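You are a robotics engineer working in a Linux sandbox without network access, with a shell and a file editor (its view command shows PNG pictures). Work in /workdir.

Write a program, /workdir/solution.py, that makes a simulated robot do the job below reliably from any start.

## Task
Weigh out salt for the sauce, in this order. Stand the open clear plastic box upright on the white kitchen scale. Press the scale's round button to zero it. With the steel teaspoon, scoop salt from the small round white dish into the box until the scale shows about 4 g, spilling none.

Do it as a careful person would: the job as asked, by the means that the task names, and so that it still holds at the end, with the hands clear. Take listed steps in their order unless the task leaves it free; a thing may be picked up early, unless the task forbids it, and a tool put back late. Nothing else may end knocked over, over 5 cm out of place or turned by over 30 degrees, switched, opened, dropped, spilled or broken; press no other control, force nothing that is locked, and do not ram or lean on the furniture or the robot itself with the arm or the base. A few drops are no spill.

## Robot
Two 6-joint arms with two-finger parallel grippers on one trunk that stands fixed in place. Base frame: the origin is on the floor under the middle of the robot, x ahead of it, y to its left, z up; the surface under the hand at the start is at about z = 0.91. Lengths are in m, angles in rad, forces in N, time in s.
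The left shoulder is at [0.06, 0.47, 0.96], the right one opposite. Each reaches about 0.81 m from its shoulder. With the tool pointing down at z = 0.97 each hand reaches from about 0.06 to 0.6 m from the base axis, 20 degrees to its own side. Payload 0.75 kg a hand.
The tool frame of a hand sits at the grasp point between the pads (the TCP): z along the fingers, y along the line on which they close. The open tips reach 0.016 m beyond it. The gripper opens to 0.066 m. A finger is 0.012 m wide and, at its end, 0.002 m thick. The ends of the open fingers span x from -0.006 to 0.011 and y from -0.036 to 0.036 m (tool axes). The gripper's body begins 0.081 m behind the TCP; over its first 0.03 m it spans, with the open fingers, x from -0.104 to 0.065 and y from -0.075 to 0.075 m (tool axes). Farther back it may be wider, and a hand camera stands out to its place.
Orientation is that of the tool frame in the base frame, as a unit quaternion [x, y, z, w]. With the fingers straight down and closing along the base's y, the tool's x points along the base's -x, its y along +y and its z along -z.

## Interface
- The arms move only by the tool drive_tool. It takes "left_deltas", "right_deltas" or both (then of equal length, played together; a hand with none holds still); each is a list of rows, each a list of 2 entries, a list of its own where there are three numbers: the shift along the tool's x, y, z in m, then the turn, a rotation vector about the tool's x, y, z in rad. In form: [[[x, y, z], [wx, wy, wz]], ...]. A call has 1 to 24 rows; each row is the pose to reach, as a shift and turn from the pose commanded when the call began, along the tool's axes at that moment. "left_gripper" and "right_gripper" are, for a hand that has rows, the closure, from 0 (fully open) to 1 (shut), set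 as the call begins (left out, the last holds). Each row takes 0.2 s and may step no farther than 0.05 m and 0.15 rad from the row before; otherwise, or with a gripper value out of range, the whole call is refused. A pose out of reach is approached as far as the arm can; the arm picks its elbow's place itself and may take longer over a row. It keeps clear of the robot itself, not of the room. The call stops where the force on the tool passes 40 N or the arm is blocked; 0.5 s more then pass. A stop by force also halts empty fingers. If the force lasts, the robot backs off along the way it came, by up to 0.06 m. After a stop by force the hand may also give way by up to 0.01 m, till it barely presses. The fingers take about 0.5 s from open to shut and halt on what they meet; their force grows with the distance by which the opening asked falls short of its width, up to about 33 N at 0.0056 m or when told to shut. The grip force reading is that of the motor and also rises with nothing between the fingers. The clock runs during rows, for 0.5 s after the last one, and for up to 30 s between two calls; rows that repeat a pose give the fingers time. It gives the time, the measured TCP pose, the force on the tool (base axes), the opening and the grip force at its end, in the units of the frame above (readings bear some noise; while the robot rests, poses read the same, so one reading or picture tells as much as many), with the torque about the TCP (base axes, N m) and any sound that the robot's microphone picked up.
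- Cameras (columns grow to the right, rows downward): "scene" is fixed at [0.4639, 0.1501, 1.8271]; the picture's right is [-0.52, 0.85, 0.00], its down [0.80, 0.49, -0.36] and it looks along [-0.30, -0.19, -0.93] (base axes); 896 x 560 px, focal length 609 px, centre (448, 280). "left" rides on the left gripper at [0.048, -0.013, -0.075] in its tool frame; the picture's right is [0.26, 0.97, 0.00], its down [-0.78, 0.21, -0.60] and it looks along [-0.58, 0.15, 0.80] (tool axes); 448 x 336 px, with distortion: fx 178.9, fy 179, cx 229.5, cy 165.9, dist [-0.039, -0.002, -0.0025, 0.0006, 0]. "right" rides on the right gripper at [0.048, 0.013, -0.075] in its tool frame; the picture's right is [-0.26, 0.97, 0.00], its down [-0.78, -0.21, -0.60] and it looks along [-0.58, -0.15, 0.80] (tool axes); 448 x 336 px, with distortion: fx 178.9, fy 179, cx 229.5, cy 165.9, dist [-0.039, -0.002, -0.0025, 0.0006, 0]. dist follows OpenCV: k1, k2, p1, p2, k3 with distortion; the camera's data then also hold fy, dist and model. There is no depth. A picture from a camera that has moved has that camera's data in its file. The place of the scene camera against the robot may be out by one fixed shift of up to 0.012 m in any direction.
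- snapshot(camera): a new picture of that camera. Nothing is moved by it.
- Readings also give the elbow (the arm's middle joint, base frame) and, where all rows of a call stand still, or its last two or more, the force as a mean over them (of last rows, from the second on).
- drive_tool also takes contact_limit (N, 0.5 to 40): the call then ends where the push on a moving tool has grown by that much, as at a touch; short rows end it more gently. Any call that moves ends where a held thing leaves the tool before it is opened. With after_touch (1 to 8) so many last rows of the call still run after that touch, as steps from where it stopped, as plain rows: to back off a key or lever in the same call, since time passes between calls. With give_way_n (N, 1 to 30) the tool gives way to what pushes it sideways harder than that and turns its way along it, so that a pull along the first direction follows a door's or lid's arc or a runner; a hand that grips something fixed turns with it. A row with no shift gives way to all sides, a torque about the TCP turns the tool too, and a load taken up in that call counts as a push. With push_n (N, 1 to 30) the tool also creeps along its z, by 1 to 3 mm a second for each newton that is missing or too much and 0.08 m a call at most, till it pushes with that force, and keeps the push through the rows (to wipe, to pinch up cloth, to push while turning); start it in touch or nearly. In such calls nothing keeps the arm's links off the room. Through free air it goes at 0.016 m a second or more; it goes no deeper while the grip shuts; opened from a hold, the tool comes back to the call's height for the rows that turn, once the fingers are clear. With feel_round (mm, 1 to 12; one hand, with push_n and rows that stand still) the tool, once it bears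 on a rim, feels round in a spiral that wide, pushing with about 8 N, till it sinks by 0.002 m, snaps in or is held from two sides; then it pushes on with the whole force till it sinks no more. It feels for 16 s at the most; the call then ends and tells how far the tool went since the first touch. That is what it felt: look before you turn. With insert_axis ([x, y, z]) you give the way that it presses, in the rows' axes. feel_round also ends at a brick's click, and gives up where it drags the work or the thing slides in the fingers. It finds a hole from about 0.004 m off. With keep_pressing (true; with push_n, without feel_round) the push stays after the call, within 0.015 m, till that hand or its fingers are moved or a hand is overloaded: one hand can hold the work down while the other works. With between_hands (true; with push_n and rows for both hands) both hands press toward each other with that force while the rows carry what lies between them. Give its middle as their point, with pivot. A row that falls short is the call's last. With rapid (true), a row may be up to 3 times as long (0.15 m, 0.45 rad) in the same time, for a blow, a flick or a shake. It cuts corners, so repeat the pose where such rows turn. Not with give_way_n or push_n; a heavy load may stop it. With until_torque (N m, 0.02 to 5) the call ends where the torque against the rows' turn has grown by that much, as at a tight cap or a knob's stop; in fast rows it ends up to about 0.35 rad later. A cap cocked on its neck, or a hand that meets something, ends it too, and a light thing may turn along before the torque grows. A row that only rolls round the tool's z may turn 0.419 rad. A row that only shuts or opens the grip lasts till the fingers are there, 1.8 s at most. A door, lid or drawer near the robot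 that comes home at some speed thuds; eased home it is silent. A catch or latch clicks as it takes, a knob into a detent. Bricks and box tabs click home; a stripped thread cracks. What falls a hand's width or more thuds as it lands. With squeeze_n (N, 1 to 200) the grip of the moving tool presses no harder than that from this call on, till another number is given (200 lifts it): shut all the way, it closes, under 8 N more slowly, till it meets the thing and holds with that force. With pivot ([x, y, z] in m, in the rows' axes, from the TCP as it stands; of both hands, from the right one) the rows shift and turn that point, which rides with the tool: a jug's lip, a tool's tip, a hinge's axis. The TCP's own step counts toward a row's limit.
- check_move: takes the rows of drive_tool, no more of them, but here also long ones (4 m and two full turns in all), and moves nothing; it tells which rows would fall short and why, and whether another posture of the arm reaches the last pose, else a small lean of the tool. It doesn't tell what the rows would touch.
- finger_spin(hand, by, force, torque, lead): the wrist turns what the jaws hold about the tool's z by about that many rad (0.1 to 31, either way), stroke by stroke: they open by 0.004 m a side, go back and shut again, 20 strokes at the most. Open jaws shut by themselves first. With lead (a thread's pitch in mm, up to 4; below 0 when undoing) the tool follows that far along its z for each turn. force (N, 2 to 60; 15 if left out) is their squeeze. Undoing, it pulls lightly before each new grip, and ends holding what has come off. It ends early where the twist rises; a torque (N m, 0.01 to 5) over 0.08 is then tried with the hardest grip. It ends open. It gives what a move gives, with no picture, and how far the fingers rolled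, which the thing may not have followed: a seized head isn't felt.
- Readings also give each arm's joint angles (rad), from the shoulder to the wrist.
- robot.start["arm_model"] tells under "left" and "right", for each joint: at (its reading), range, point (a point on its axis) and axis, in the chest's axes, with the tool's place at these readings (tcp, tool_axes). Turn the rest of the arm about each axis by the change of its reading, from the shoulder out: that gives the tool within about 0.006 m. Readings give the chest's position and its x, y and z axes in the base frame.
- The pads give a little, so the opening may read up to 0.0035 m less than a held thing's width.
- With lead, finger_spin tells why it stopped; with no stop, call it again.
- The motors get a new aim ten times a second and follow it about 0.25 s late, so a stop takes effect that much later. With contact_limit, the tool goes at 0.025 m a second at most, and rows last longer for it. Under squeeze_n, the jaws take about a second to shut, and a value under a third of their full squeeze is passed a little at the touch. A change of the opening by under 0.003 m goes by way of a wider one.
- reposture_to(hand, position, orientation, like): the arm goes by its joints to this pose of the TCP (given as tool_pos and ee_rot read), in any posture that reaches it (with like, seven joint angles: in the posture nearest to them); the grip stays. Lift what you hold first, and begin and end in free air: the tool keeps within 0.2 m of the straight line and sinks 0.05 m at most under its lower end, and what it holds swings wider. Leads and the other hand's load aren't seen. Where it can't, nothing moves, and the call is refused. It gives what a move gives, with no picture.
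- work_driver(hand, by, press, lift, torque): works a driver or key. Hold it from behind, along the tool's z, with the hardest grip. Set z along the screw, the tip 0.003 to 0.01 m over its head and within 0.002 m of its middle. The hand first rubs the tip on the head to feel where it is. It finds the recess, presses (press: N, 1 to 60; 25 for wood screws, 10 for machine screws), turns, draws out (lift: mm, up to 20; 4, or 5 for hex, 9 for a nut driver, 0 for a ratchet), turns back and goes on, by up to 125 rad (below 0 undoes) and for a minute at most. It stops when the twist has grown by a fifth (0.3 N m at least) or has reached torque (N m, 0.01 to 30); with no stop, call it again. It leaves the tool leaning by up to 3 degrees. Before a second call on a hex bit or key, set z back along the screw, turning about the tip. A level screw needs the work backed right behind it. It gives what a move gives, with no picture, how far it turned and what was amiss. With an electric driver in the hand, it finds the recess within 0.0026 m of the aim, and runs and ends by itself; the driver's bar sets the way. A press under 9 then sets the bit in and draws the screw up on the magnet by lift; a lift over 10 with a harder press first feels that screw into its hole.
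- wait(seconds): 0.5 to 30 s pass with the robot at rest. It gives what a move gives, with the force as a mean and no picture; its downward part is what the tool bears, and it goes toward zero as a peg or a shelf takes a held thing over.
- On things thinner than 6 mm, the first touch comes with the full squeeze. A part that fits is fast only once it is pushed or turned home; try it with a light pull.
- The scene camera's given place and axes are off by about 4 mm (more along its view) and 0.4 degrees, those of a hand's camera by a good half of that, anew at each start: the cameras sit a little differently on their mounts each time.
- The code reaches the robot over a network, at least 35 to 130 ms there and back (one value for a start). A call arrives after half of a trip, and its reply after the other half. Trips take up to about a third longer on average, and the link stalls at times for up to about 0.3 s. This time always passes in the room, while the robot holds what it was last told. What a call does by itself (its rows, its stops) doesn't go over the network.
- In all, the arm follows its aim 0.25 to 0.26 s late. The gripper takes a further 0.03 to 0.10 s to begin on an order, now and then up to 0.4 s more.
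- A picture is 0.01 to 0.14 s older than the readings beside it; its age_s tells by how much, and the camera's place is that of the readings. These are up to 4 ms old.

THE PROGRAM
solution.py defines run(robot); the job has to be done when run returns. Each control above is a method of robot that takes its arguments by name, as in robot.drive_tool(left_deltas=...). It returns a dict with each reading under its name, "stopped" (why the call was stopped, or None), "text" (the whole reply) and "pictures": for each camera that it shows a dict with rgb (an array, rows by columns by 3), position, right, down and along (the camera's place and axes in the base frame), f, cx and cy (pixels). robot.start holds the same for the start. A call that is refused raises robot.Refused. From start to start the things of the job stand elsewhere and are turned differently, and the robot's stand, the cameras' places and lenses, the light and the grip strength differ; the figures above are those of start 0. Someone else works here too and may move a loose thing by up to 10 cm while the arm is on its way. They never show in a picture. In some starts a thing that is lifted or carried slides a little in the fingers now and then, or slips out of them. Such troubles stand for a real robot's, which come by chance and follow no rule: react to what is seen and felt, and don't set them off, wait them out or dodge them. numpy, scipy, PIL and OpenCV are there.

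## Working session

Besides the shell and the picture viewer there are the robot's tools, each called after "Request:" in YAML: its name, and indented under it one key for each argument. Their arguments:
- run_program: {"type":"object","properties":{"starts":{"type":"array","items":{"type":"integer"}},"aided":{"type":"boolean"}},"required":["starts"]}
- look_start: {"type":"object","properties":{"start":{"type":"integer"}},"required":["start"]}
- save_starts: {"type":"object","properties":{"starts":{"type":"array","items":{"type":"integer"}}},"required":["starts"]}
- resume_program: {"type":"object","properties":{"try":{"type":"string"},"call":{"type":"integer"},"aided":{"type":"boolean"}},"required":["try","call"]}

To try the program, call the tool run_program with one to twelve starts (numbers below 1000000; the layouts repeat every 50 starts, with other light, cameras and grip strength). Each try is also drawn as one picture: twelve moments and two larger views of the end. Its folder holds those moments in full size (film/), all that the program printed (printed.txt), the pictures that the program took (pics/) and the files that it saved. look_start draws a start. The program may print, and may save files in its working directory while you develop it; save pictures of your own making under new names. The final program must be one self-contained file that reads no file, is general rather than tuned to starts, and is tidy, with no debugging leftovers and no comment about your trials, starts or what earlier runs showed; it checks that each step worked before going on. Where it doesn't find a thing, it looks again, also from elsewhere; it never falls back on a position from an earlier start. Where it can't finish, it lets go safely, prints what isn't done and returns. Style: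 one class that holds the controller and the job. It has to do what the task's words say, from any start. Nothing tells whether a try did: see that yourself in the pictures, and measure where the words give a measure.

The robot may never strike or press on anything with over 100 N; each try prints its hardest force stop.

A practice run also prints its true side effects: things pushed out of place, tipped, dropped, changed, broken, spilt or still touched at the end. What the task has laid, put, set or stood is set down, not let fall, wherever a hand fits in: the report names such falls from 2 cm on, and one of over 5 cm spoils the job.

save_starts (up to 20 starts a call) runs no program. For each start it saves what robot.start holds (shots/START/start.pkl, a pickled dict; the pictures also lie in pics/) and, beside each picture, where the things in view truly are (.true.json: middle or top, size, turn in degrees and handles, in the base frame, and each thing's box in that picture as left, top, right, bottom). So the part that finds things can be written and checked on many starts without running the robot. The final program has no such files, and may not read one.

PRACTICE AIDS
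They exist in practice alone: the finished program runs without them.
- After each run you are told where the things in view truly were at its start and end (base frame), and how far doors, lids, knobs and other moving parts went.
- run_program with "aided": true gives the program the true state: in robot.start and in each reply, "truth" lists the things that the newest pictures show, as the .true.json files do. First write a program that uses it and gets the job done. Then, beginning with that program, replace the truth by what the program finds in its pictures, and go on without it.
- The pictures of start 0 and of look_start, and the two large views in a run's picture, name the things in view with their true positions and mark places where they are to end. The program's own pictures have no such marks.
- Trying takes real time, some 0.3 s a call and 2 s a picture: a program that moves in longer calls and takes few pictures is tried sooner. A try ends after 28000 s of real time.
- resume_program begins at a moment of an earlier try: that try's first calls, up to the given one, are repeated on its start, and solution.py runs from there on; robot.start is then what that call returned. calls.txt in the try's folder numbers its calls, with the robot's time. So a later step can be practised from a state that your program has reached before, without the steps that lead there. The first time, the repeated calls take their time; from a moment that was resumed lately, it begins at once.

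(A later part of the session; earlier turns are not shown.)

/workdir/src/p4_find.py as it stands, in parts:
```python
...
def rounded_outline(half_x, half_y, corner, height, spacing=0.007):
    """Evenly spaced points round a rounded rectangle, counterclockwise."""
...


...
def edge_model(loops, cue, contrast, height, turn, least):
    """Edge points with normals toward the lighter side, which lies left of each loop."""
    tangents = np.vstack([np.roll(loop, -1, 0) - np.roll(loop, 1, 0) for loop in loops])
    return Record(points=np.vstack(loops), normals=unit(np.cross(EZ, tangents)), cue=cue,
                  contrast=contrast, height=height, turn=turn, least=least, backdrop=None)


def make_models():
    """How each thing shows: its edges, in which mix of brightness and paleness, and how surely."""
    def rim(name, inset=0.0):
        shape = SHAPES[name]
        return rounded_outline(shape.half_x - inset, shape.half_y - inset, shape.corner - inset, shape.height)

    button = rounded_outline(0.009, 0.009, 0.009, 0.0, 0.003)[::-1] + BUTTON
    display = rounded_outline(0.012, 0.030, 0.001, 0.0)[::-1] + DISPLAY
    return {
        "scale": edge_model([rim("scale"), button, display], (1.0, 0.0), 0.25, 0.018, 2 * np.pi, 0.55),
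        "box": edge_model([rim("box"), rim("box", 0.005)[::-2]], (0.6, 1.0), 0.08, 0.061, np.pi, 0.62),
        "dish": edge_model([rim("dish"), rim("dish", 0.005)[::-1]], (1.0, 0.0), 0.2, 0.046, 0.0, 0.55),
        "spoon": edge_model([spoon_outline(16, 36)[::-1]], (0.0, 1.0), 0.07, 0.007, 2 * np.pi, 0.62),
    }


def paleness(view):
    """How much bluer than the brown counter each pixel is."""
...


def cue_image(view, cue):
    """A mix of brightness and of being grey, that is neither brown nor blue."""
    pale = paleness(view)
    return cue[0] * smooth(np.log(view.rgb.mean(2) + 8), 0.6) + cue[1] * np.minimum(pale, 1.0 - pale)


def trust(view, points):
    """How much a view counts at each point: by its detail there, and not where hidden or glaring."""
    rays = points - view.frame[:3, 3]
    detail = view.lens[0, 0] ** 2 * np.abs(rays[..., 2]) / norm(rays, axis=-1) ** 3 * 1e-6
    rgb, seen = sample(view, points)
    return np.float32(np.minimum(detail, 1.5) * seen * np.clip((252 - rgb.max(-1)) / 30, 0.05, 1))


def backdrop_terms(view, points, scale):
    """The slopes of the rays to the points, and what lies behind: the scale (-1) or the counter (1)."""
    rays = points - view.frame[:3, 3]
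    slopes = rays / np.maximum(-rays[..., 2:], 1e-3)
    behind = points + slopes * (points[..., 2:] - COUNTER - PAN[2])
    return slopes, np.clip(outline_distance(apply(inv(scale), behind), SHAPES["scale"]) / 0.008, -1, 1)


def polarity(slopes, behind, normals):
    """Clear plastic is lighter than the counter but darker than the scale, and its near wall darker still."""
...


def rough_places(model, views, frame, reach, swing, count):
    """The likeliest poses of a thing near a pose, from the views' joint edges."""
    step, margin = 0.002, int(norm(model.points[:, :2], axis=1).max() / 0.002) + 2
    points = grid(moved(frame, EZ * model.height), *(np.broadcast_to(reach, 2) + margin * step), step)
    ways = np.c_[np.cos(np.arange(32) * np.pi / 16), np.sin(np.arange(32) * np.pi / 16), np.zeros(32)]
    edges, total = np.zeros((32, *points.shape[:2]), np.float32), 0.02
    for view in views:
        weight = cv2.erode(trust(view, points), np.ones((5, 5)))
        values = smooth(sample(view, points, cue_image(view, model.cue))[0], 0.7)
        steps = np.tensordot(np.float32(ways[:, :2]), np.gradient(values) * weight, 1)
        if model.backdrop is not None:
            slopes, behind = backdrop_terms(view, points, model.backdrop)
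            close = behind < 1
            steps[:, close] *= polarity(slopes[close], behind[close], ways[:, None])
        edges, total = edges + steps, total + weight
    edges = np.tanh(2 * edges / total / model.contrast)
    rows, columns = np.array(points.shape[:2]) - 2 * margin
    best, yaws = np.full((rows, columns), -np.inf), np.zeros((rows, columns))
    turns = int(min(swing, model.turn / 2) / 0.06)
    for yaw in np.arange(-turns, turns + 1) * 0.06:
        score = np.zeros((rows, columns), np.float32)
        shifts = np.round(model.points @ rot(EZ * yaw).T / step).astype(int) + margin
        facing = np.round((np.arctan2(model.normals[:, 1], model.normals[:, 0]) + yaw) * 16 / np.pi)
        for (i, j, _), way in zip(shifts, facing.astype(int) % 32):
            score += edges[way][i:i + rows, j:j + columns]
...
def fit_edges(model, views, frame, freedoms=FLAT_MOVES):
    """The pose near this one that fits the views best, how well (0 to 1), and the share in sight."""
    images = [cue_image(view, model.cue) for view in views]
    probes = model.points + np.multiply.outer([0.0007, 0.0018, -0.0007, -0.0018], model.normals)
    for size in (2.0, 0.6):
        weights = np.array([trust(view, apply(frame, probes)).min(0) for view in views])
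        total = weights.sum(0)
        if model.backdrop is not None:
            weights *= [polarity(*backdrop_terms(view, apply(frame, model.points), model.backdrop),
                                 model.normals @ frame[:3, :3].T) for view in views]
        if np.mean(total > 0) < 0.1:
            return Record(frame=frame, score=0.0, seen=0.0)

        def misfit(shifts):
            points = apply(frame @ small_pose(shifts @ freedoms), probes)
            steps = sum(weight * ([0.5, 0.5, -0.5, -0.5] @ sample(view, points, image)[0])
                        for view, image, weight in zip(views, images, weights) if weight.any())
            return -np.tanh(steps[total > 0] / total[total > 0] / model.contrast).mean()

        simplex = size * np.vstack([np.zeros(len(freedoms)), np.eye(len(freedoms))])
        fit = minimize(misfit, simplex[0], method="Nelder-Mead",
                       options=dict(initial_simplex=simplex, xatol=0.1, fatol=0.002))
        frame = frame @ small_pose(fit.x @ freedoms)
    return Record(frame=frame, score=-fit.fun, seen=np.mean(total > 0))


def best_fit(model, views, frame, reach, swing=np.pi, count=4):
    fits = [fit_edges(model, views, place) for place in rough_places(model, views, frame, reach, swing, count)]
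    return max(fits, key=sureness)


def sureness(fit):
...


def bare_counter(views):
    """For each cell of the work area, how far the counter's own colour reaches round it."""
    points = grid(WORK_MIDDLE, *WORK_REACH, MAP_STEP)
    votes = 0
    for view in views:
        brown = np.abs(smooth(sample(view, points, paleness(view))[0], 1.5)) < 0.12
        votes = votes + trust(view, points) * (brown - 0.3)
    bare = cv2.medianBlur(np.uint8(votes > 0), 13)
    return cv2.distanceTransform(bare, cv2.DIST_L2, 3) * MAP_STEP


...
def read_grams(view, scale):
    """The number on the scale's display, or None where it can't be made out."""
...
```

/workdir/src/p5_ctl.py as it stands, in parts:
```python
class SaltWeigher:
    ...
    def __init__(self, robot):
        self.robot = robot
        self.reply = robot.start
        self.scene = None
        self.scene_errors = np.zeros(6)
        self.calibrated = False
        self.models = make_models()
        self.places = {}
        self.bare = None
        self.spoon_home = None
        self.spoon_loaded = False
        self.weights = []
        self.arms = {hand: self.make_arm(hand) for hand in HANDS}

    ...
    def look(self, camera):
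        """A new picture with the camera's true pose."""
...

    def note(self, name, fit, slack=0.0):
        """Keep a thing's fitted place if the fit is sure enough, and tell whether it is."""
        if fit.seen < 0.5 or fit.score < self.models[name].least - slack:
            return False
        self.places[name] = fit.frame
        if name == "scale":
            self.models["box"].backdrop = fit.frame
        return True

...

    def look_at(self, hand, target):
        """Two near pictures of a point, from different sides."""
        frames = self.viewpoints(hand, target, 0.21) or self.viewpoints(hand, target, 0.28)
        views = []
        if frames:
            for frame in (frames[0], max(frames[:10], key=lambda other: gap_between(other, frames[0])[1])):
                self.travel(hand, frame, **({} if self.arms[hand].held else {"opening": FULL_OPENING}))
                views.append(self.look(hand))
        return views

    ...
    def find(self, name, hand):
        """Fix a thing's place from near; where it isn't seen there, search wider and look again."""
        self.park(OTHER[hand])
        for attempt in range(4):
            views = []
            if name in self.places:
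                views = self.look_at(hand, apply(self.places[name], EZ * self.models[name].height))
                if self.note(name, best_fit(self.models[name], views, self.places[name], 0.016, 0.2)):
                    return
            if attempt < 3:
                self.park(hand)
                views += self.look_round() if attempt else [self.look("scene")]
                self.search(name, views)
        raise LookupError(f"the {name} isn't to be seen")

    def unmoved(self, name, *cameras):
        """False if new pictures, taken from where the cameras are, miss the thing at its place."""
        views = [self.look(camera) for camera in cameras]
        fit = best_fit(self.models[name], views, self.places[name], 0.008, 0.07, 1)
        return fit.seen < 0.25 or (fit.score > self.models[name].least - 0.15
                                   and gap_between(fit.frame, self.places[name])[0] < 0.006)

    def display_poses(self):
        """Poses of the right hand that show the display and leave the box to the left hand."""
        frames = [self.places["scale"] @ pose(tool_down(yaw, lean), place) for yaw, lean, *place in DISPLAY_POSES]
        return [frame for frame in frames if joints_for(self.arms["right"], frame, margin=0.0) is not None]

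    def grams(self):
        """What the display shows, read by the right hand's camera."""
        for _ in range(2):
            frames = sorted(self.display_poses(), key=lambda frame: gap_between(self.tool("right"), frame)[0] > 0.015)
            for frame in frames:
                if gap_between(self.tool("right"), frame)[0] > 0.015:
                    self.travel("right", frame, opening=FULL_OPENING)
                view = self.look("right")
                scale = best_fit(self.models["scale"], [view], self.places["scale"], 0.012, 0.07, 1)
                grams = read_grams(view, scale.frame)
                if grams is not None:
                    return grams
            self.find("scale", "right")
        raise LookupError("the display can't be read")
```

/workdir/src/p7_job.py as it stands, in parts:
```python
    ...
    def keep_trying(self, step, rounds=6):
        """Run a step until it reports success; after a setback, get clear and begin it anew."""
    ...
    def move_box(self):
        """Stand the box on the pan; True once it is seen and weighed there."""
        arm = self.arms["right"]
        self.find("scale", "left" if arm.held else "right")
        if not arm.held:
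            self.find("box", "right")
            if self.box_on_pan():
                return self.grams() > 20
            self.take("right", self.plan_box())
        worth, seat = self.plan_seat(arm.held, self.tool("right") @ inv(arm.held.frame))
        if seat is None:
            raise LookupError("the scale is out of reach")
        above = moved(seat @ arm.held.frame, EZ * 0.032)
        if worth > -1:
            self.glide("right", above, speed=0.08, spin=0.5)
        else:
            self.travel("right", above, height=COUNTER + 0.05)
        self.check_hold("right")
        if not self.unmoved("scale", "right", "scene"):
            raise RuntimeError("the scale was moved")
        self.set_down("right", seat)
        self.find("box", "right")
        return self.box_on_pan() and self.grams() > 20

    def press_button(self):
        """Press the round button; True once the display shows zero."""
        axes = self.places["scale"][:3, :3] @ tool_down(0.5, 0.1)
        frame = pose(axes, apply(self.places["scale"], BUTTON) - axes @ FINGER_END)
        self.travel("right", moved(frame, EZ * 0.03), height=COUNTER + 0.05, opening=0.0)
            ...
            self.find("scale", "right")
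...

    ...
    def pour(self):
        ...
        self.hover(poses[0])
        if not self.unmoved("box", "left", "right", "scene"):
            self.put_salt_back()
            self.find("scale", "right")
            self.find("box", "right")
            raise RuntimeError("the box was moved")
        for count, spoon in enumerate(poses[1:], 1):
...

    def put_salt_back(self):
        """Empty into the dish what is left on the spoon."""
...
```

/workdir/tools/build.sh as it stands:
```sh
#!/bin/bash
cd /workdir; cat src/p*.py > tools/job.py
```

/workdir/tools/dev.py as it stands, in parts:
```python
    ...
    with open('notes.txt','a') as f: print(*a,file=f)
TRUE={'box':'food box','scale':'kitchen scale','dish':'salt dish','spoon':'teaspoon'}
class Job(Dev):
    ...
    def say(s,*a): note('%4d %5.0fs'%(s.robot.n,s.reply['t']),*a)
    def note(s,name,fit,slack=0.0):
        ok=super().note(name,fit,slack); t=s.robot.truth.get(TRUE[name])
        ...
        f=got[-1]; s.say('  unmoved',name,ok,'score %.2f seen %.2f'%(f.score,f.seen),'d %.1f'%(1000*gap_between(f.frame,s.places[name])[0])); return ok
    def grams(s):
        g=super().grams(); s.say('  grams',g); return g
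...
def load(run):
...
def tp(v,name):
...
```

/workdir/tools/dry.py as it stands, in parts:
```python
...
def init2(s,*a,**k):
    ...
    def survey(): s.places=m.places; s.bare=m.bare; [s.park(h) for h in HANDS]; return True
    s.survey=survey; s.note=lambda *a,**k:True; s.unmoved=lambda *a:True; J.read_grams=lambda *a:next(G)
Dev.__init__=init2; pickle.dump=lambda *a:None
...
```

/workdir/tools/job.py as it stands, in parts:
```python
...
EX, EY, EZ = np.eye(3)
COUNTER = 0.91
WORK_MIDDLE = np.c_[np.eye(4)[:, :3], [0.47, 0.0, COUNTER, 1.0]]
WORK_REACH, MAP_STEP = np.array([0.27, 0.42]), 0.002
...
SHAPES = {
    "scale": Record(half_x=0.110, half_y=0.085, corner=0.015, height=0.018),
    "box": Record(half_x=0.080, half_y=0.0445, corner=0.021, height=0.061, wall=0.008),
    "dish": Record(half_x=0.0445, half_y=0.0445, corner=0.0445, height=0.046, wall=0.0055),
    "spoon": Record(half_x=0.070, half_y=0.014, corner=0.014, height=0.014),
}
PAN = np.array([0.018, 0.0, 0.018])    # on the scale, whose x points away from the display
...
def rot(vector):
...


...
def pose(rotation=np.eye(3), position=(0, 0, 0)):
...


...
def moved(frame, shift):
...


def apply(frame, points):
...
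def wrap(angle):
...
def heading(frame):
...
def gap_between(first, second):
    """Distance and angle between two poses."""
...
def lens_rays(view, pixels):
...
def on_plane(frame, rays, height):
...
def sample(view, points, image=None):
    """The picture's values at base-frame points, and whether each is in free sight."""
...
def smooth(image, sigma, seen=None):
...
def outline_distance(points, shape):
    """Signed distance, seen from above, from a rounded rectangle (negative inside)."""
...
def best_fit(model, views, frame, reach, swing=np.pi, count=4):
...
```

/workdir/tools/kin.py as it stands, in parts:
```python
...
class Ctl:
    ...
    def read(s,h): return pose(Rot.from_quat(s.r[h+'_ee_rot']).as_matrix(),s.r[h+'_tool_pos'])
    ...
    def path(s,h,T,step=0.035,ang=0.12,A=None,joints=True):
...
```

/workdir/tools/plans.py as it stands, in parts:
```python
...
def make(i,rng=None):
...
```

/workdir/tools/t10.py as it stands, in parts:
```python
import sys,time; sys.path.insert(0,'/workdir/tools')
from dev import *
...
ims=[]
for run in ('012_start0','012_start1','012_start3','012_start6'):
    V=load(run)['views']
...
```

View /workdir/tmp/a.png

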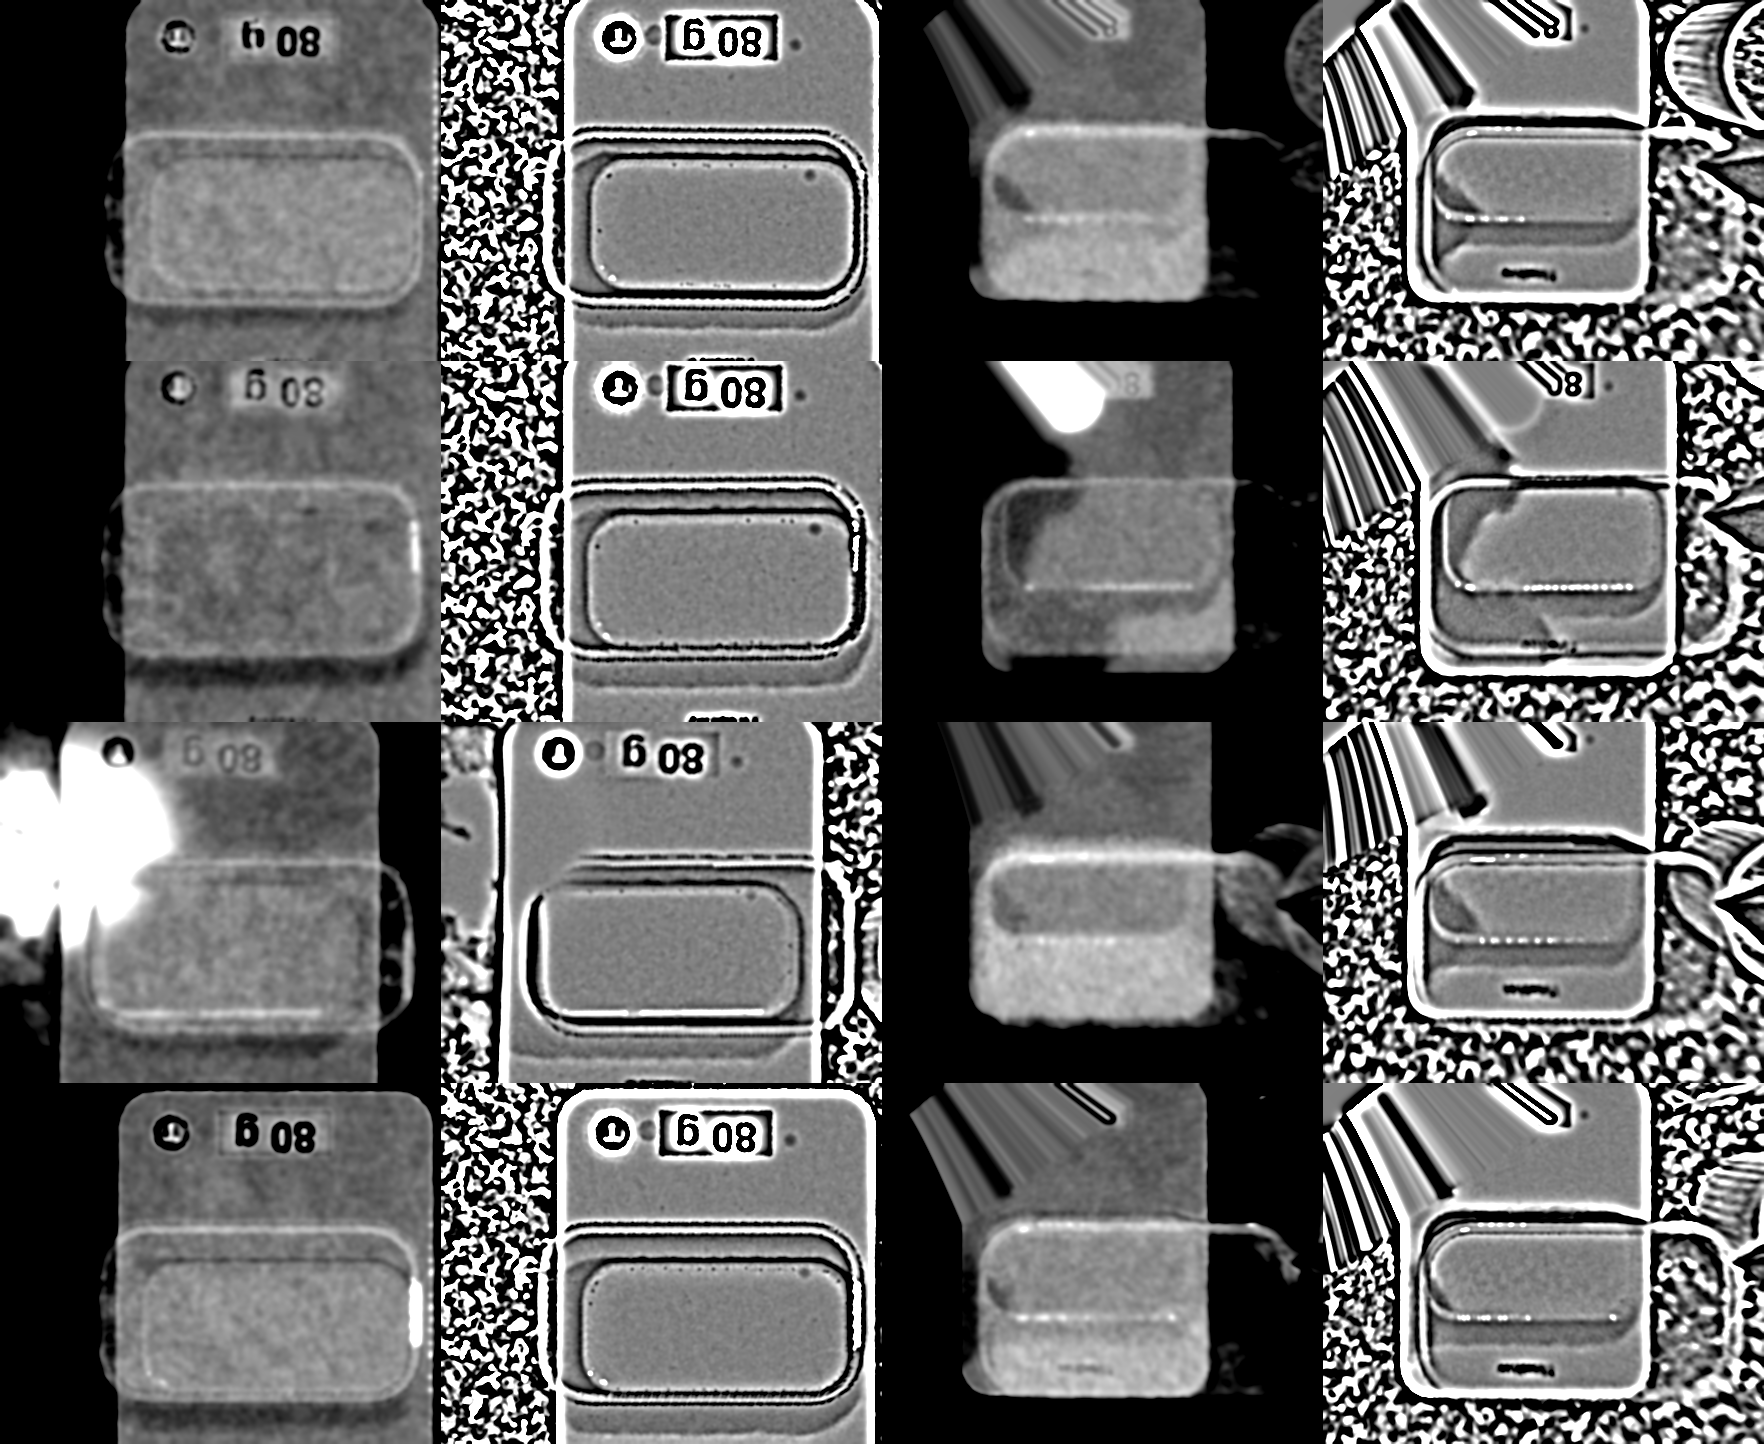

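```bash
cd /workdir && python3 - <<'E'
p='src/p4_find.py'; s=open(p).read()
a=s.index('def cue_image('); b=s.index('def trust(')
s=s[:a]+'''def cue_view(model, view):
    """The view as a mix of brightness and of being grey, that is neither brown nor blue.

    In front of the white scale, clear plastic shows only by a faint blue, which is boosted.
    """
    pale, free = paleness(view), view.free
    image = model.cue[0] * smooth(np.log(view.rgb.mean(2) + 8), 0.6) + model.cue[1] * np.minimum(pale, 1.0 - pale)
    if model.backdrop is not None:
        rays = lens_rays(view, np.indices(pale.shape)[::-1, ::4, ::4].reshape(2, -1).T + 1.5)
        side = outline_distance(apply(inv(model.backdrop), on_plane(view.frame, rays, COUNTER + PAN[2])),
                                SHAPES["scale"])
        side = cv2.resize(side.reshape(pale[::4, ::4].shape), pale.shape[::-1])
        image, free = np.where(side < 0, GAIN * pale, image), free * (np.abs(side) > BAND)
    return Record(**{**vars(view), "image": image, "free": free})


GAIN, BAND = 10, 0.004


'''+s[b:]
a=s.index('def backdrop_terms('); b=s.index('def rough_places')
s=s[:a]+s[b:]
a=s.index('    ways = np.c_[np.cos'); b=s.index('    rows, columns = np.array(points.shape')
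s=s[:a]+'''    slopes, total = 0, 0.02
    for view in views:
        weight = cv2.erode(trust(view, points), np.ones((5, 5)))
        values = smooth(sample(view, points, view.image)[0], 0.7)
        slopes, total = slopes + np.array(np.gradient(values)) * weight, total + weight
    edges = [np.float32(np.tanh(2 * (np.cos(way) * slopes[0] + np.sin(way) * slopes[1]) / total / model.contrast))
             for way in np.arange(32) * np.pi / 16]
'''+s[b:]
s=s.replace('''        if model.backdrop is not None:
            weights *= [polarity(*backdrop_terms(view, apply(frame, model.points), model.backdrop),
                                 model.normals @ frame[:3, :3].T) for view in views]
''','')
s=s.replace('''    images = [cue_image(view, model.cue) for view in views]
''','')
s=s.replace('''sample(view, points, image)[0])
                        for view, image, weight in zip(views, images, weights) if weight.any())''','''sample(view, points, view.image)[0])
                        for view, weight in zip(views, weights) if weight.any())''')
s=s.replace('''count=4):
    fits''','''count=4):
    views = [cue_view(model, view) for view in views]
    fits''')
open(p,'w').write(s)
E
tools/build.sh; cat > tools/t9.py <<'E'
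import sys,time; sys.path.insert(0,'/workdir/tools')
from dev import *
off={'012_start0':(.0044,.0007),'012_start1':(-.0023,.0009),'012_start3':(.0026,-.0014),'012_start6':(.0066,-.0001)}
def variants():
    m=make_models()['box']; yield 'both',m
    J.GAIN=20; yield 'g20',m; J.GAIN=10
    sh=SHAPES['box']; o=rounded_outline(sh.half_x,sh.half_y,sh.corner,sh.height)
    yield 'outer',edge_model([o],(.6,1.),.08,.061,np.pi,.62)
for run in off:
    V=load(run)['views']
    for ks in ([21,22],[21,22,23],[23],[42],[43,44],list(range(45,62))):
        out=''
        for name,m in variants():
            v=V[ks[-1]]; B=moved(tp(v,'food box'),[*off[run],.018]); S=moved(tp(v,'kitchen scale')@pose(rot(EZ*np.pi/2)),[*off[run],0]); m.backdrop=S
            t=time.time(); vs=[cue_view(m,V[k]) for k in ks]
            fits=[fit_edges(m,vs,p) for p in rough_places(m,vs,S@pose(position=PAN),.07,np.pi,8)]
            for f in fits: f.d=gap_between(f.frame,B)[0]; f.a=abs(wrap(2*(heading(f.frame)-heading(B)))/2)
            good=[f for f in fits if f.d<.006 and f.a<.06]; bad=[f for f in fits if f.d>.012 or f.a>.15]
            g=max(good,key=sureness) if good else None
            out+=' | %s '%name+('%.2f s%.2f d%.1f'%(g.score,g.seen,g.d*1000) if g else 'MISS')+' f%.2f'%(max([sureness(f) for f in bad]+[0]))
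        print(run[4:],ks[:3],out)
E
python3 tools/t9.py
```

```text
start0 [21, 22]  | both 0.65 s0.99 d2.0 f0.45 | g20 0.73 s0.99 d2.0 f0.51 | outer 0.81 s0.98 d2.7 f0.50
start0 [21, 22, 23]  | both 0.78 s1.00 d1.5 f0.45 | g20 0.90 s1.00 d1.3 f0.51 | outer 0.90 s1.00 d1.4 f0.54
start0 [23]  | both 0.82 s0.90 d0.9 f0.57 | g20 0.90 s0.90 d0.0 f0.64 | outer 0.90 s0.94 d1.0 f0.60
start0 [42]  | both 0.85 s0.70 d1.0 f0.56 | g20 0.96 s0.70 d1.1 f0.63 | outer 0.93 s0.66 d2.4 f0.62
start0 [43, 44]  | both 0.60 s0.96 d1.2 f0.42 | g20 0.64 s0.95 d1.1 f0.49 | outer 0.78 s0.97 d1.1 f0.50
start0 [45, 46, 47]  | both 0.71 s1.00 d1.3 f0.48 | g20 0.79 s1.00 d1.2 f0.50 | outer 0.81 s1.00 d1.1 f0.57
start1 [21, 22]  | both 0.75 s0.97 d1.8 f0.43 | g20 0.80 s0.98 d1.7 f0.51 | outer 0.89 s0.97 d1.7 f0.54
start1 [21, 22, 23]  | both 0.76 s1.00 d1.4 f0.42 | g20 0.88 s1.00 d1.4 f0.50 | outer 0.89 s1.00 d1.4 f0.52
start1 [23]  | both 0.82 s0.91 d0.5 f0.51 | g20 0.92 s0.92 d0.7 f0.63 | outer 0.91 s0.94 d0.5 f0.49
start1 [42]  | both 0.79 s0.91 d0.5 f0.55 | g20 0.89 s0.92 d0.7 f0.65 | outer 0.90 s0.94 d0.5 f0.47
start1 [43, 44]  | both 0.71 s0.97 d1.8 f0.39 | g20 0.79 s0.97 d1.9 f0.46 | outer 0.88 s0.98 d1.5 f0.48
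start1 [45, 46, 47]  | both 0.76 s1.00 d1.2 f0.43 | g20 0.86 s1.00 d1.1 f0.51 | outer 0.87 s1.00 d1.2 f0.54
start3 [21, 22]  | both 0.53 s1.00 d4.2 f0.39 | g20 0.58 s1.00 d2.9 f0.44 | outer 0.73 s1.00 d3.2 f0.49
start3 [21, 22, 23]  | both 0.59 s1.00 d2.0 f0.32 | g20 0.59 s1.00 d4.9 f0.39 | outer 0.79 s1.00 d2.2 f0.41
start3 [23]  | both 0.61 s0.94 d0.9 f0.38 | g20 0.69 s0.94 d0.7 f0.47 | outer 0.68 s0.94 d0.8 f0.48
start3 [42]  | both 0.60 s0.94 d0.7 f0.44 | g20 MISS f0.45 | outer 0.68 s0.94 d0.8 f0.46
start3 [43, 44]  | both 0.56 s0.97 d4.3 f0.38 | g20 0.63 s0.98 d4.5 f0.44 | outer 0.72 s0.95 d3.7 f0.49
start3 [45, 46, 47]  | both 0.48 s1.00 d2.2 f0.27 | g20 0.48 s1.00 d5.8 f0.33 | outer 0.62 s1.00 d2.4 f0.42
start6 [21, 22]  | both 0.68 s1.00 d1.9 f0.48 | g20 0.79 s0.98 d2.4 f0.53 | outer 0.94 s1.00 d2.0 f0.55
start6 [21, 22, 23]  | both 0.75 s1.00 d1.3 f0.44 | g20 0.80 s1.00 d1.6 f0.45 | outer 0.93 s1.00 d0.9 f0.61
start6 [23]  | both 0.82 s0.91 d1.6 f0.51 | g20 0.88 s0.91 d1.8 f0.54 | outer 0.97 s0.94 d1.8 f0.60
start6 [42]  | both 0.83 s0.90 d1.3 f0.56 | g20 0.91 s0.90 d1.8 f0.62 | outer 0.94 s0.95 d1.6 f0.65
start6 [43, 44]  | both 0.72 s0.99 d2.3 f0.42 | g20 0.75 s0.99 d2.4 f0.47 | outer 0.95 s0.98 d1.7 f0.59
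start6 [45, 46, 47]  | both 0.68 s1.00 d1.8 f0.43 | g20 0.76 s1.00 d1.7 f0.53 | outer 0.84 s1.00 d1.4 f0.63
```

```bash
cd /workdir && cat > tools/t11.py <<'E'
import sys,time,glob,os; sys.path.insert(0,'/workdir/tools')
from dev import *
def variants():
    m=make_models()['box']; yield 'both',m
    sh=SHAPES['box']; o=rounded_outline(sh.half_x,sh.half_y,sh.corner,sh.height)
    yield 'outer',edge_model([o],(.6,1.),.08,.061,np.pi,.62)
    yield 'outer.12',edge_model([o],(.6,1.),.12,.061,np.pi,.62)
for run in sorted(glob.glob('runs/01[12]_*')):
    V=load(os.path.basename(run))['views']; out=''
    for ks in (range(13),[0]):
      for name,m in variants():
        v=V[12]; B=tp(v,'food box'); S=best_fit(make_models()['scale'],V[:13],tp(v,'kitchen scale')@pose(rot(EZ*np.pi/2)),.02,.1,1).frame; m.backdrop=S
        vs=[cue_view(m,V[k]) for k in ks]
        fits=[fit_edges(m,vs,p) for p in rough_places(m,vs,WORK_MIDDLE,WORK_REACH,np.pi,4)+rough_places(m,vs,S@pose(position=PAN),.07,np.pi,3)]
        for f in fits: f.d=gap_between(f.frame,B)[0]; f.a=abs(wrap(2*(heading(f.frame)-heading(B)))/2)
        good=[f for f in fits if f.d<.012 and f.a<.06]; bad=[f for f in fits if f.d>.02 or f.a>.15]
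        g=max(good,key=sureness) if good else None
        out+=' | %s '%name+('%.2f'%(g.score) if g else 'MISS')+' f%.2f'%(max([sureness(f) for f in bad]+[0]))
    print(run[5:],out,flush=True)
E
time python3 tools/t11.py
```

```text
011_start50  | both 0.92 f0.57 | outer 1.00 f0.76 | outer.12 0.99 f0.69 | both 0.90 f0.50 | outer 1.00 f0.62 | outer.12 0.99 f0.62
011_start52  | both 0.86 f0.55 | outer 1.00 f0.73 | outer.12 0.98 f0.66 | both 0.91 f0.57 | outer 0.99 f0.77 | outer.12 0.97 f0.67
011_start53  | both 0.80 f0.44 | outer 0.95 f0.55 | outer.12 0.85 f0.40 | both 0.85 f0.56 | outer 0.86 f0.71 | outer.12 0.83 f0.58
011_start56  | both 0.90 f0.45 | outer 0.99 f0.70 | outer.12 0.96 f0.64 | both 0.73 f0.59 | outer 0.71 f0.89 | outer.12 0.67 f0.83
011_start58  | both 0.90 f0.54 | outer 0.99 f0.79 | outer.12 0.96 f0.72 | both 0.96 f0.61 | outer 1.00 f0.90 | outer.12 0.99 f0.87
011_start62  | both 0.91 f0.43 | outer 0.98 f0.80 | outer.12 0.95 f0.71 | both 0.91 f0.57 | outer 0.94 f0.55 | outer.12 0.90 f0.52
011_start66  | both 0.87 f0.52 | outer 0.99 f0.77 | outer.12 0.96 f0.72 | both 0.82 f0.51 | outer 0.89 f0.57 | outer.12 0.80 f0.48
011_start68  | both 0.83 f0.51 | outer 0.99 f0.61 | outer.12 0.96 f0.56 | both 0.93 f0.59 | outer 1.00 f0.63 | outer.12 0.99 f0.59
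011_start70  | both 0.85 f0.54 | outer 0.97 f0.69 | outer.12 0.92 f0.67 | both 0.93 f0.63 | outer 0.98 f0.67 | outer.12 0.96 f0.61
011_start73  | both 0.85 f0.45 | outer 0.98 f0.72 | outer.12 0.94 f0.66 | both 0.85 f0.58 | outer 0.93 f0.87 | outer.12 0.85 f0.80
011_start76  | both 0.86 f0.53 | outer 1.00 f0.67 | outer.12 0.98 f0.63 | both 0.94 f0.57 | outer 1.00 f0.79 | outer.12 1.00 f0.75
011_start79  | both 0.92 f0.54 | outer 1.00 f0.57 | outer.12 0.98 f0.46 | both 0.88 f0.60 | outer 0.90 f0.62 | outer.12 0.86 f0.54
012_start0  | both 0.92 f0.57 | outer 1.00 f0.76 | outer.12 0.99 f0.67 | both 0.96 f0.53 | outer 1.00 f0.57 | outer.12 0.98 f0.55
012_start1  | both 0.93 f0.51 | outer 1.00 f0.82 | outer.12 0.99 f0.73 | both 0.92 f0.56 | outer 0.99 f0.63 | outer.12 0.97 f0.60
012_start3  | both 0.82 f0.44 | outer 0.96 f0.52 | outer.12 0.88 f0.46 | both 0.82 f0.52 | outer 0.82 f0.66 | outer.12 0.78 f0.56
012_start6  | both 0.92 f0.43 | outer 0.99 f0.67 | outer.12 0.97 f0.64 | both 0.89 f0.50 | outer 0.96 f0.61 | outer.12 0.91 f0.51
real	2m11.105s
user	2m10.503s
sys	0m3.299s
```

```bash
cd /workdir && python3 - <<'E'
p='src/p4_find.py'; s=open(p).read()
s=s.replace("GAIN, BAND = 10, 0.004\n\n\n","").replace("GAIN * pale","10 * pale").replace("> BAND","> 0.004")
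s=s.replace("def cue_view(model, view):","def cue_view(model, view, scale):").replace("    if model.backdrop is not None:\n","    if scale is not None:\n")
s=s.replace('''        side = outline_distance(apply(inv(model.backdrop), on_plane(view.frame, rays, COUNTER + PAN[2])),
                                SHAPES["scale"])
        side = cv2.resize(side.reshape(pale[::4, ::4].shape), pale.shape[::-1])
''','''        behind = apply(inv(scale), on_plane(view.frame, rays, COUNTER + PAN[2]))
        side = outline_distance(behind, SHAPES["scale"]).reshape(pale[::4, ::4].shape)
        side = cv2.resize(side, pale.shape[::-1])
''')
s=s.replace(", least=least, backdrop=None)",", least=least)")
s=s.replace('''        "dish": edge_model(''','''        "seated box": edge_model([rim("box")], (0.6, 1.0), 0.08, 0.061, np.pi, 0.62),
        "dish": edge_model(''')
a=s.index('def best_fit('); b=s.index('def bare_counter')
s=s[:a]+'''def best_fit(model, views, frame, reach, swing, count, scale=None):
    """The best fit near a pose; its lead tells by how much it passes as the thing."""
    views = [cue_view(model, view, scale) for view in views]
    fits = [fit_edges(model, views, place) for place in rough_places(model, views, frame, reach, swing, count)]
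    for fit in fits:
        fit.lead = fit.score * min(1.0, fit.seen / 0.6) - model.least
    return max(fits, key=lambda fit: fit.lead)


'''+s[b:]
open(p,'w').write(s)

p='src/p5_ctl.py'; s=open(p).read()
s=s.replace('''        self.bare = None
''','''        self.misses = {}
        self.bare = None
''')
a=s.index('    def note(self'); b=s.index('    def look_at(')
s=s[:a]+'''    def fit(self, name, views, around, reach, swing=np.pi, count=4):
        if name != "box":
            return best_fit(self.models[name], views, around, reach, swing, count)
        model = self.models["seated box" if around[2, 3] > COUNTER + 0.01 else "box"]
        return best_fit(model, views, around, reach, swing, count, self.places.get("scale"))

    def search(self, name, views):
        """Note where in the work area a thing seems to be; the box may also stand on the pan."""
        areas = [(WORK_MIDDLE, WORK_REACH)]
        if name == "box" and "scale" in self.places:
            areas.append((self.places["scale"] @ pose(position=PAN), 0.07))
        fit = max((self.fit(name, views, *area) for area in areas), key=lambda fit: fit.lead)
        if fit.lead > -0.08:
            self.places[name] = fit.frame

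'''+s[b:]
s=s.replace('''                if self.note(name, best_fit(self.models[name], views, self.places[name], 0.016, 0.2)):
                    return
''','''                fit = self.fit(name, views + [self.look("scene")], self.places[name], 0.016, 0.2)
                if fit.lead > 0:
                    self.places[name] = fit.frame
                    return
''')
a=s.index('    def unmoved('); b=s.index('    def display_poses')
s=s[:a]+'''    def unmoved(self, name, *cameras):
        """False if new pictures miss the thing at its place or show it elsewhere.

        A miss doesn't count if, after the last one, a near look found the thing just there.
        """
        views, place = [self.look(camera) for camera in cameras], self.places[name]
        here, best = self.fit(name, views, place, 0.008, 0.07, 1), self.fit(name, views, place, 0.1)
        elsewhere = gap_between(best.frame, place)[0] > 0.006 and best.lead > max(0.0, here.lead - 0.02)
        if not elsewhere and (here.seen < 0.25 or here.score > 0.4):
            return True
        missed, self.misses[name] = self.misses.get(name, place), place
        return missed is not place and gap_between(missed, place)[0] < 0.004

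'''+s[b:]
s=s.replace('''                scale = best_fit(self.models["scale"], [view], self.places["scale"], 0.012, 0.07, 1)
                grams = read_grams(view, scale.frame)
''','''                grams = read_grams(view, self.fit("scale", [view], self.places["scale"], 0.012, 0.07, 1).frame)
''')
s=s.replace('''raise LookupError("the display can't be read")''','''raise RuntimeError("the display can't be read")''')
open(p,'w').write(s)

p='src/p7_job.py'; s=open(p).read()
s=s.replace('''        arm = self.arms["right"]
        self.find("scale", "left" if arm.held else "right")
''','''        arm, least = self.arms["right"], -1 if self.weights else 20
        self.find("scale", "left" if arm.held else "right")
''').replace("self.grams() > 20","self.grams() >= least")
s=s.replace('''    def press_button(self):
        """Press the round button; True once the display shows zero."""
''','''    def keep_box_seated(self):
        if not self.unmoved("box", "scene"):
            self.keep_trying(self.move_box)
        return True

    def press_button(self):
        """Press the round button; True once the display shows zero."""
        self.keep_box_seated()
''')
s=s.replace('''            self.find("scale", "right")
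            return False
''','''            self.find("scale", "right")
            raise RuntimeError("the scale was moved")
''')
s=s.replace('''            self.put_salt_back()
            self.find("scale", "right")
            self.find("box", "right")
''','''            self.put_salt_back()
            self.keep_trying(self.move_box)
''').replace('unmoved("box", "left", "right", "scene")','unmoved("box", "scene")')
s=s.replace('''        self.put_salt_back()
        self.weights.append''','''        self.put_salt_back()
        self.keep_box_seated()
        self.weights.append''')
open(p,'w').write(s)

p='tools/dev.py'; s=open(p).read()
a=s.index('    def note(s,name'); b=s.index('    def grams(s)')
s=s[:a]+'''    def fit(s,name,views,around,reach,*a):
        fit=super().fit(name,views,around,reach,*a); t=s.robot.truth.get(TRUE[name])
        s.say('    fit',name,np.max(reach),'score %.2f seen %.2f'%(fit.score,fit.seen),np.round(fit.frame[:3,3],4),'%.0f'%np.degrees(heading(fit.frame)),t and (t['centre'],t.get('yaw'),t.get('tilt'))); return fit
    def unmoved(s,name,*cams):
        ok=super().unmoved(name,*cams); s.say('  unmoved',name,ok,'view',len(s.views)); return ok
'''+s[b:]
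open(p,'w').write(s)
p='tools/dry.py'; s=open(p).read()
s=s.replace("s.note=lambda *a,**k:True;","s.fit=lambda n,v,a,*r:Record(frame=a,lead=1,score=1,seen=1);").replace(" s.unmoved=lambda *a:True;","")
open(p,'w').write(s)
E
tools/build.sh; time python3 tools/dry.py 6; tail -3 tmp/dry/notes.txt; grep -c SETB tmp/dry/notes.txt; cat > tools/t12.py <<'E'
import sys; sys.path.insert(0,'/workdir/tools')
from plans import *
V=load('012_start0')['views']; j=make(0)
for n in SHAPES: j.search(n,V[:13]); print(n,j.places[n][:3,3])
j.search('box',[V[23]]); print(j.places['box'][:3,3])
for k in (23,42): j.look=lambda c:V[k]; print(j.unmoved('box','scene'))
j.search('box',[V[42]]); print(j.places['box'][:3,3])
E
python3 tools/t12.py
```

```text
 210     0s put_salt_back view 73
 210     0s find spoon view 73
 215     0s clear_hands view 76
0
scale [ 0.40417534 -0.02942911  0.91      ]
box [ 0.31271959 -0.22894989  0.91      ]
dish [0.34544989 0.12364825 0.91      ]
spoon [0.36161145 0.22506441 0.91      ]
[ 0.41933007 -0.027228    0.928     ]
True
False
[ 0.37157795 -0.02283579  0.928     ]
real	0m9.906s
user	0m9.794s
sys	0m0.283s
```

Request:
run_program:
  starts: [0,1,3,6]
  aided: true

```text
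start 0: the program ran to its end; ended at 620 s after 324 calls; force stops 0; side effects: none; picture: runs/013_start0/film.png
truly, at the start (base frame, m): food box middle [0.308, -0.23, 0.94], turned 69.0 degrees; kitchen scale pan top [0.418, -0.03, 0.928], turned -90.0 degrees; kitchen scale tare button middle [0.314, -0.085, 0.929], slid to -0.0 (shut 0.0, open 0.002); teaspoon middle [0.357, 0.225, 0.917], turned 169.0 degrees; salt dish middle [0.341, 0.123, 0.933], turned 97.0 degrees; kitchen scale middle [0.4, -0.03, 0.919], turned -90.0 degrees; top sink unit drawer middle [0.475, -0.08, 0.788], slid to 0.0 (shut 0.0, open 0.475); dish brush middle [0.648, -0.13, 0.93], turned -85.0 degrees
truly, at the end (base frame, m): food box middle [0.416, -0.03, 0.958], turned 90.0 degrees; kitchen scale pan top [0.418, -0.03, 0.928], turned -90.0 degrees; kitchen scale tare button middle [0.314, -0.085, 0.929], slid to -0.0 (shut 0.0, open 0.002); teaspoon middle [0.356, 0.225, 0.917], turned 171.0 degrees; salt dish middle [0.341, 0.123, 0.933], turned 97.0 degrees
truly, parts that move: kitchen scale tare button slides from 0 (shut) to 2 (open) mm: -0 at the start, -0 to 1 on the way, -0 at the end; top sink unit drawer slides from 0 (shut) to 475 (open) mm: 0 at the start, 0 to 0 on the way, 0 at the end; tap lever turns from 0 (shut) to 40 (open) degrees: 0 at the start, 0 to 0 on the way, 0 at the end; tap spout turns from 0 (shut) to 60 (open) degrees: 0 at the start, 0 to 0 on the way, 0 at the end; second sink unit drawer slides from 0 (shut) to 475 (open) mm: 0 at the start, 0 to 0 on the way, 0 at the end
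Trying again: the spoon was moved

start 1: the program ran to its end; ended at 739 s after 431 calls; force stops 0; side effects: none; picture: runs/013_start1/film.png
truly, at the start (base frame, m): food box middle [0.329, -0.247, 0.94], turned -155.0 degrees; kitchen scale pan top [0.418, -0.03, 0.928], turned -90.0 degrees; kitchen scale tare button middle [0.314, -0.085, 0.929], slid to -0.0 (shut 0.0, open 0.002); teaspoon middle [0.46, 0.264, 0.918], turned -143.0 degrees; salt dish middle [0.278, 0.141, 0.933], turned -74.0 degrees; kitchen scale middle [0.4, -0.03, 0.919], turned -90.0 degrees; top sink unit drawer middle [0.475, -0.08, 0.788], slid to 0.0 (shut 0.0, open 0.475); dish brush middle [0.648, -0.13, 0.93], turned -85.0 degrees
truly, at the end (base frame, m): food box middle [0.417, -0.029, 0.958], turned -90.0 degrees; kitchen scale pan top [0.418, -0.03, 0.928], turned -90.0 degrees; kitchen scale tare button middle [0.314, -0.085, 0.929], slid to -0.0 (shut 0.0, open 0.002); teaspoon middle [0.261, 0.189, 0.958], turned -82.0 degrees; salt dish middle [0.278, 0.141, 0.933], turned -74.0 degrees
truly, parts that move: kitchen scale tare button slides from 0 (shut) to 2 (open) mm: -0 at the start, -0 to 0.6 on the way, -0 at the end; top sink unit drawer slides from 0 (shut) to 475 (open) mm: 0 at the start, 0 to 0 on the way, 0 at the end; tap lever turns from 0 (shut) to 40 (open) degrees: 0 at the start, 0 to 0 on the way, 0 at the end; tap spout turns from 0 (shut) to 60 (open) degrees: 0 at the start, 0 to 0 on the way, 0 at the end; second sink unit drawer slides from 0 (shut) to 475 (open) mm: 0 at the start, 0 to 0 on the way, 0 at the end
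Trying again: the spoon was moved
Trying again: the spoon isn't between the fingers
Trying again: no grasp moves the spoon to where it is needed
Trying again: no grasp moves the spoon to where it is needed
Trying again: no grasp moves the spoon to where it is needed
Trying again: no grasp moves the spoon to where it is needed
Trying again: no grasp moves the spoon to where it is needed
Trying again: no grasp moves the spoon to where it is needed
Not done (no grasp moves the spoon to where it is needed): weighing out the salt
Trying again: no grasp moves the spoon to where it is needed
Trying again: no grasp moves the spoon to where it is needed
Trying again: no grasp moves the spoon to where it is needed
Trying again: no grasp moves the spoon to where it is needed
Trying again: no grasp moves the spoon to where it is needed
Trying again: no grasp moves the spoon to where it is needed
Not done (no grasp moves the spoon to where it is needed): laying the spoon back

start 3: the program ran to its end; ended at 715 s after 333 calls; force stops 0; side effects: teaspoon tipped; picture: runs/013_start3/film.png
truly, at the start (base frame, m): food box middle [0.57, -0.244, 0.94], turned 130.0 degrees; kitchen scale pan top [0.518, -0.03, 0.928], turned -90.0 degrees; kitchen scale tare button middle [0.414, -0.085, 0.929], slid to -0.0 (shut 0.0, open 0.002); teaspoon middle [0.619, 0.24, 0.917], turned 76.0 degrees; salt dish middle [0.52, 0.12, 0.933], turned 80.0 degrees; kitchen scale middle [0.5, -0.03, 0.919], turned -90.0 degrees
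truly, at the end (base frame, m): food box middle [0.517, -0.031, 0.958], turned 90.0 degrees; kitchen scale pan top [0.518, -0.03, 0.928], turned -90.0 degrees; kitchen scale tare button middle [0.414, -0.085, 0.929], slid to -0.0 (shut 0.0, open 0.002); teaspoon middle [0.499, 0.147, 0.957], turned -34.0 degrees; salt dish middle [0.52, 0.12, 0.933], turned 80.0 degrees
truly, parts that move: kitchen scale tare button slides from 0 (shut) to 2 (open) mm: -0 at the start, -0 to 0.8 on the way, -0 at the end; top sink unit drawer slides from 0 (shut) to 475 (open) mm: 0 at the start, 0 to 0 on the way, 0 at the end; tap lever turns from 0 (shut) to 40 (open) degrees: 0 at the start, 0 to 0 on the way, 0 at the end; second sink unit drawer slides from 0 (shut) to 475 (open) mm: 0 at the start, 0 to 0 on the way, 0 at the end; tap spout turns from 0 (shut) to 60 (open) degrees: 0 at the start, 0 to 0 on the way, 0 at the end
Trying again: the spoon isn't between the fingers
Not done (the spoon isn't to be seen): weighing out the salt
Not done (the spoon isn't to be seen): laying the spoon back

start 6: the program ran to its end; ended at 426 s after 201 calls; force stops 0; side effects: none; picture: runs/013_start6/film.png
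truly, at the start (base frame, m): food box middle [0.453, -0.277, 0.94], turned -31.0 degrees; kitchen scale pan top [0.418, -0.03, 0.928], turned -90.0 degrees; kitchen scale tare button middle [0.314, -0.085, 0.929], slid to -0.0 (shut 0.0, open 0.002); teaspoon middle [0.291, 0.149, 0.917], turned 110.0 degrees; salt dish middle [0.387, 0.142, 0.933], turned 88.0 degrees; kitchen scale middle [0.4, -0.03, 0.919], turned -90.0 degrees; top sink unit drawer middle [0.475, -0.08, 0.788], slid to 0.0 (shut 0.0, open 0.475); dish brush middle [0.648, -0.13, 0.93], turned -85.0 degrees
truly, at the end (base frame, m): food box middle [0.415, -0.033, 0.958], turned -91.0 degrees; kitchen scale pan top [0.418, -0.03, 0.928], turned -90.0 degrees; kitchen scale tare button middle [0.314, -0.085, 0.929], slid to -0.0 (shut 0.0, open 0.002); teaspoon middle [0.291, 0.149, 0.917], turned 112.0 degrees; salt dish middle [0.387, 0.142, 0.933], turned 88.0 degrees
truly, parts that move: kitchen scale tare button slides from 0 (shut) to 2 (open) mm: -0 at the start, -0 to 1.3 on the way, -0 at the end; top sink unit drawer slides from 0 (shut) to 475 (open) mm: 0 at the start, 0 to 0 on the way, 0 at the end; tap lever turns from 0 (shut) to 40 (open) degrees: 0 at the start, 0 to 0 on the way, 0 at the end; tap spout turns from 0 (shut) to 60 (open) degrees: 0 at the start, 0 to 0 on the way, 0 at the end; second sink unit drawer slides from 0 (shut) to 475 (open) mm: 0 at the start, 0 to 0 on the way, 0 at the end
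```

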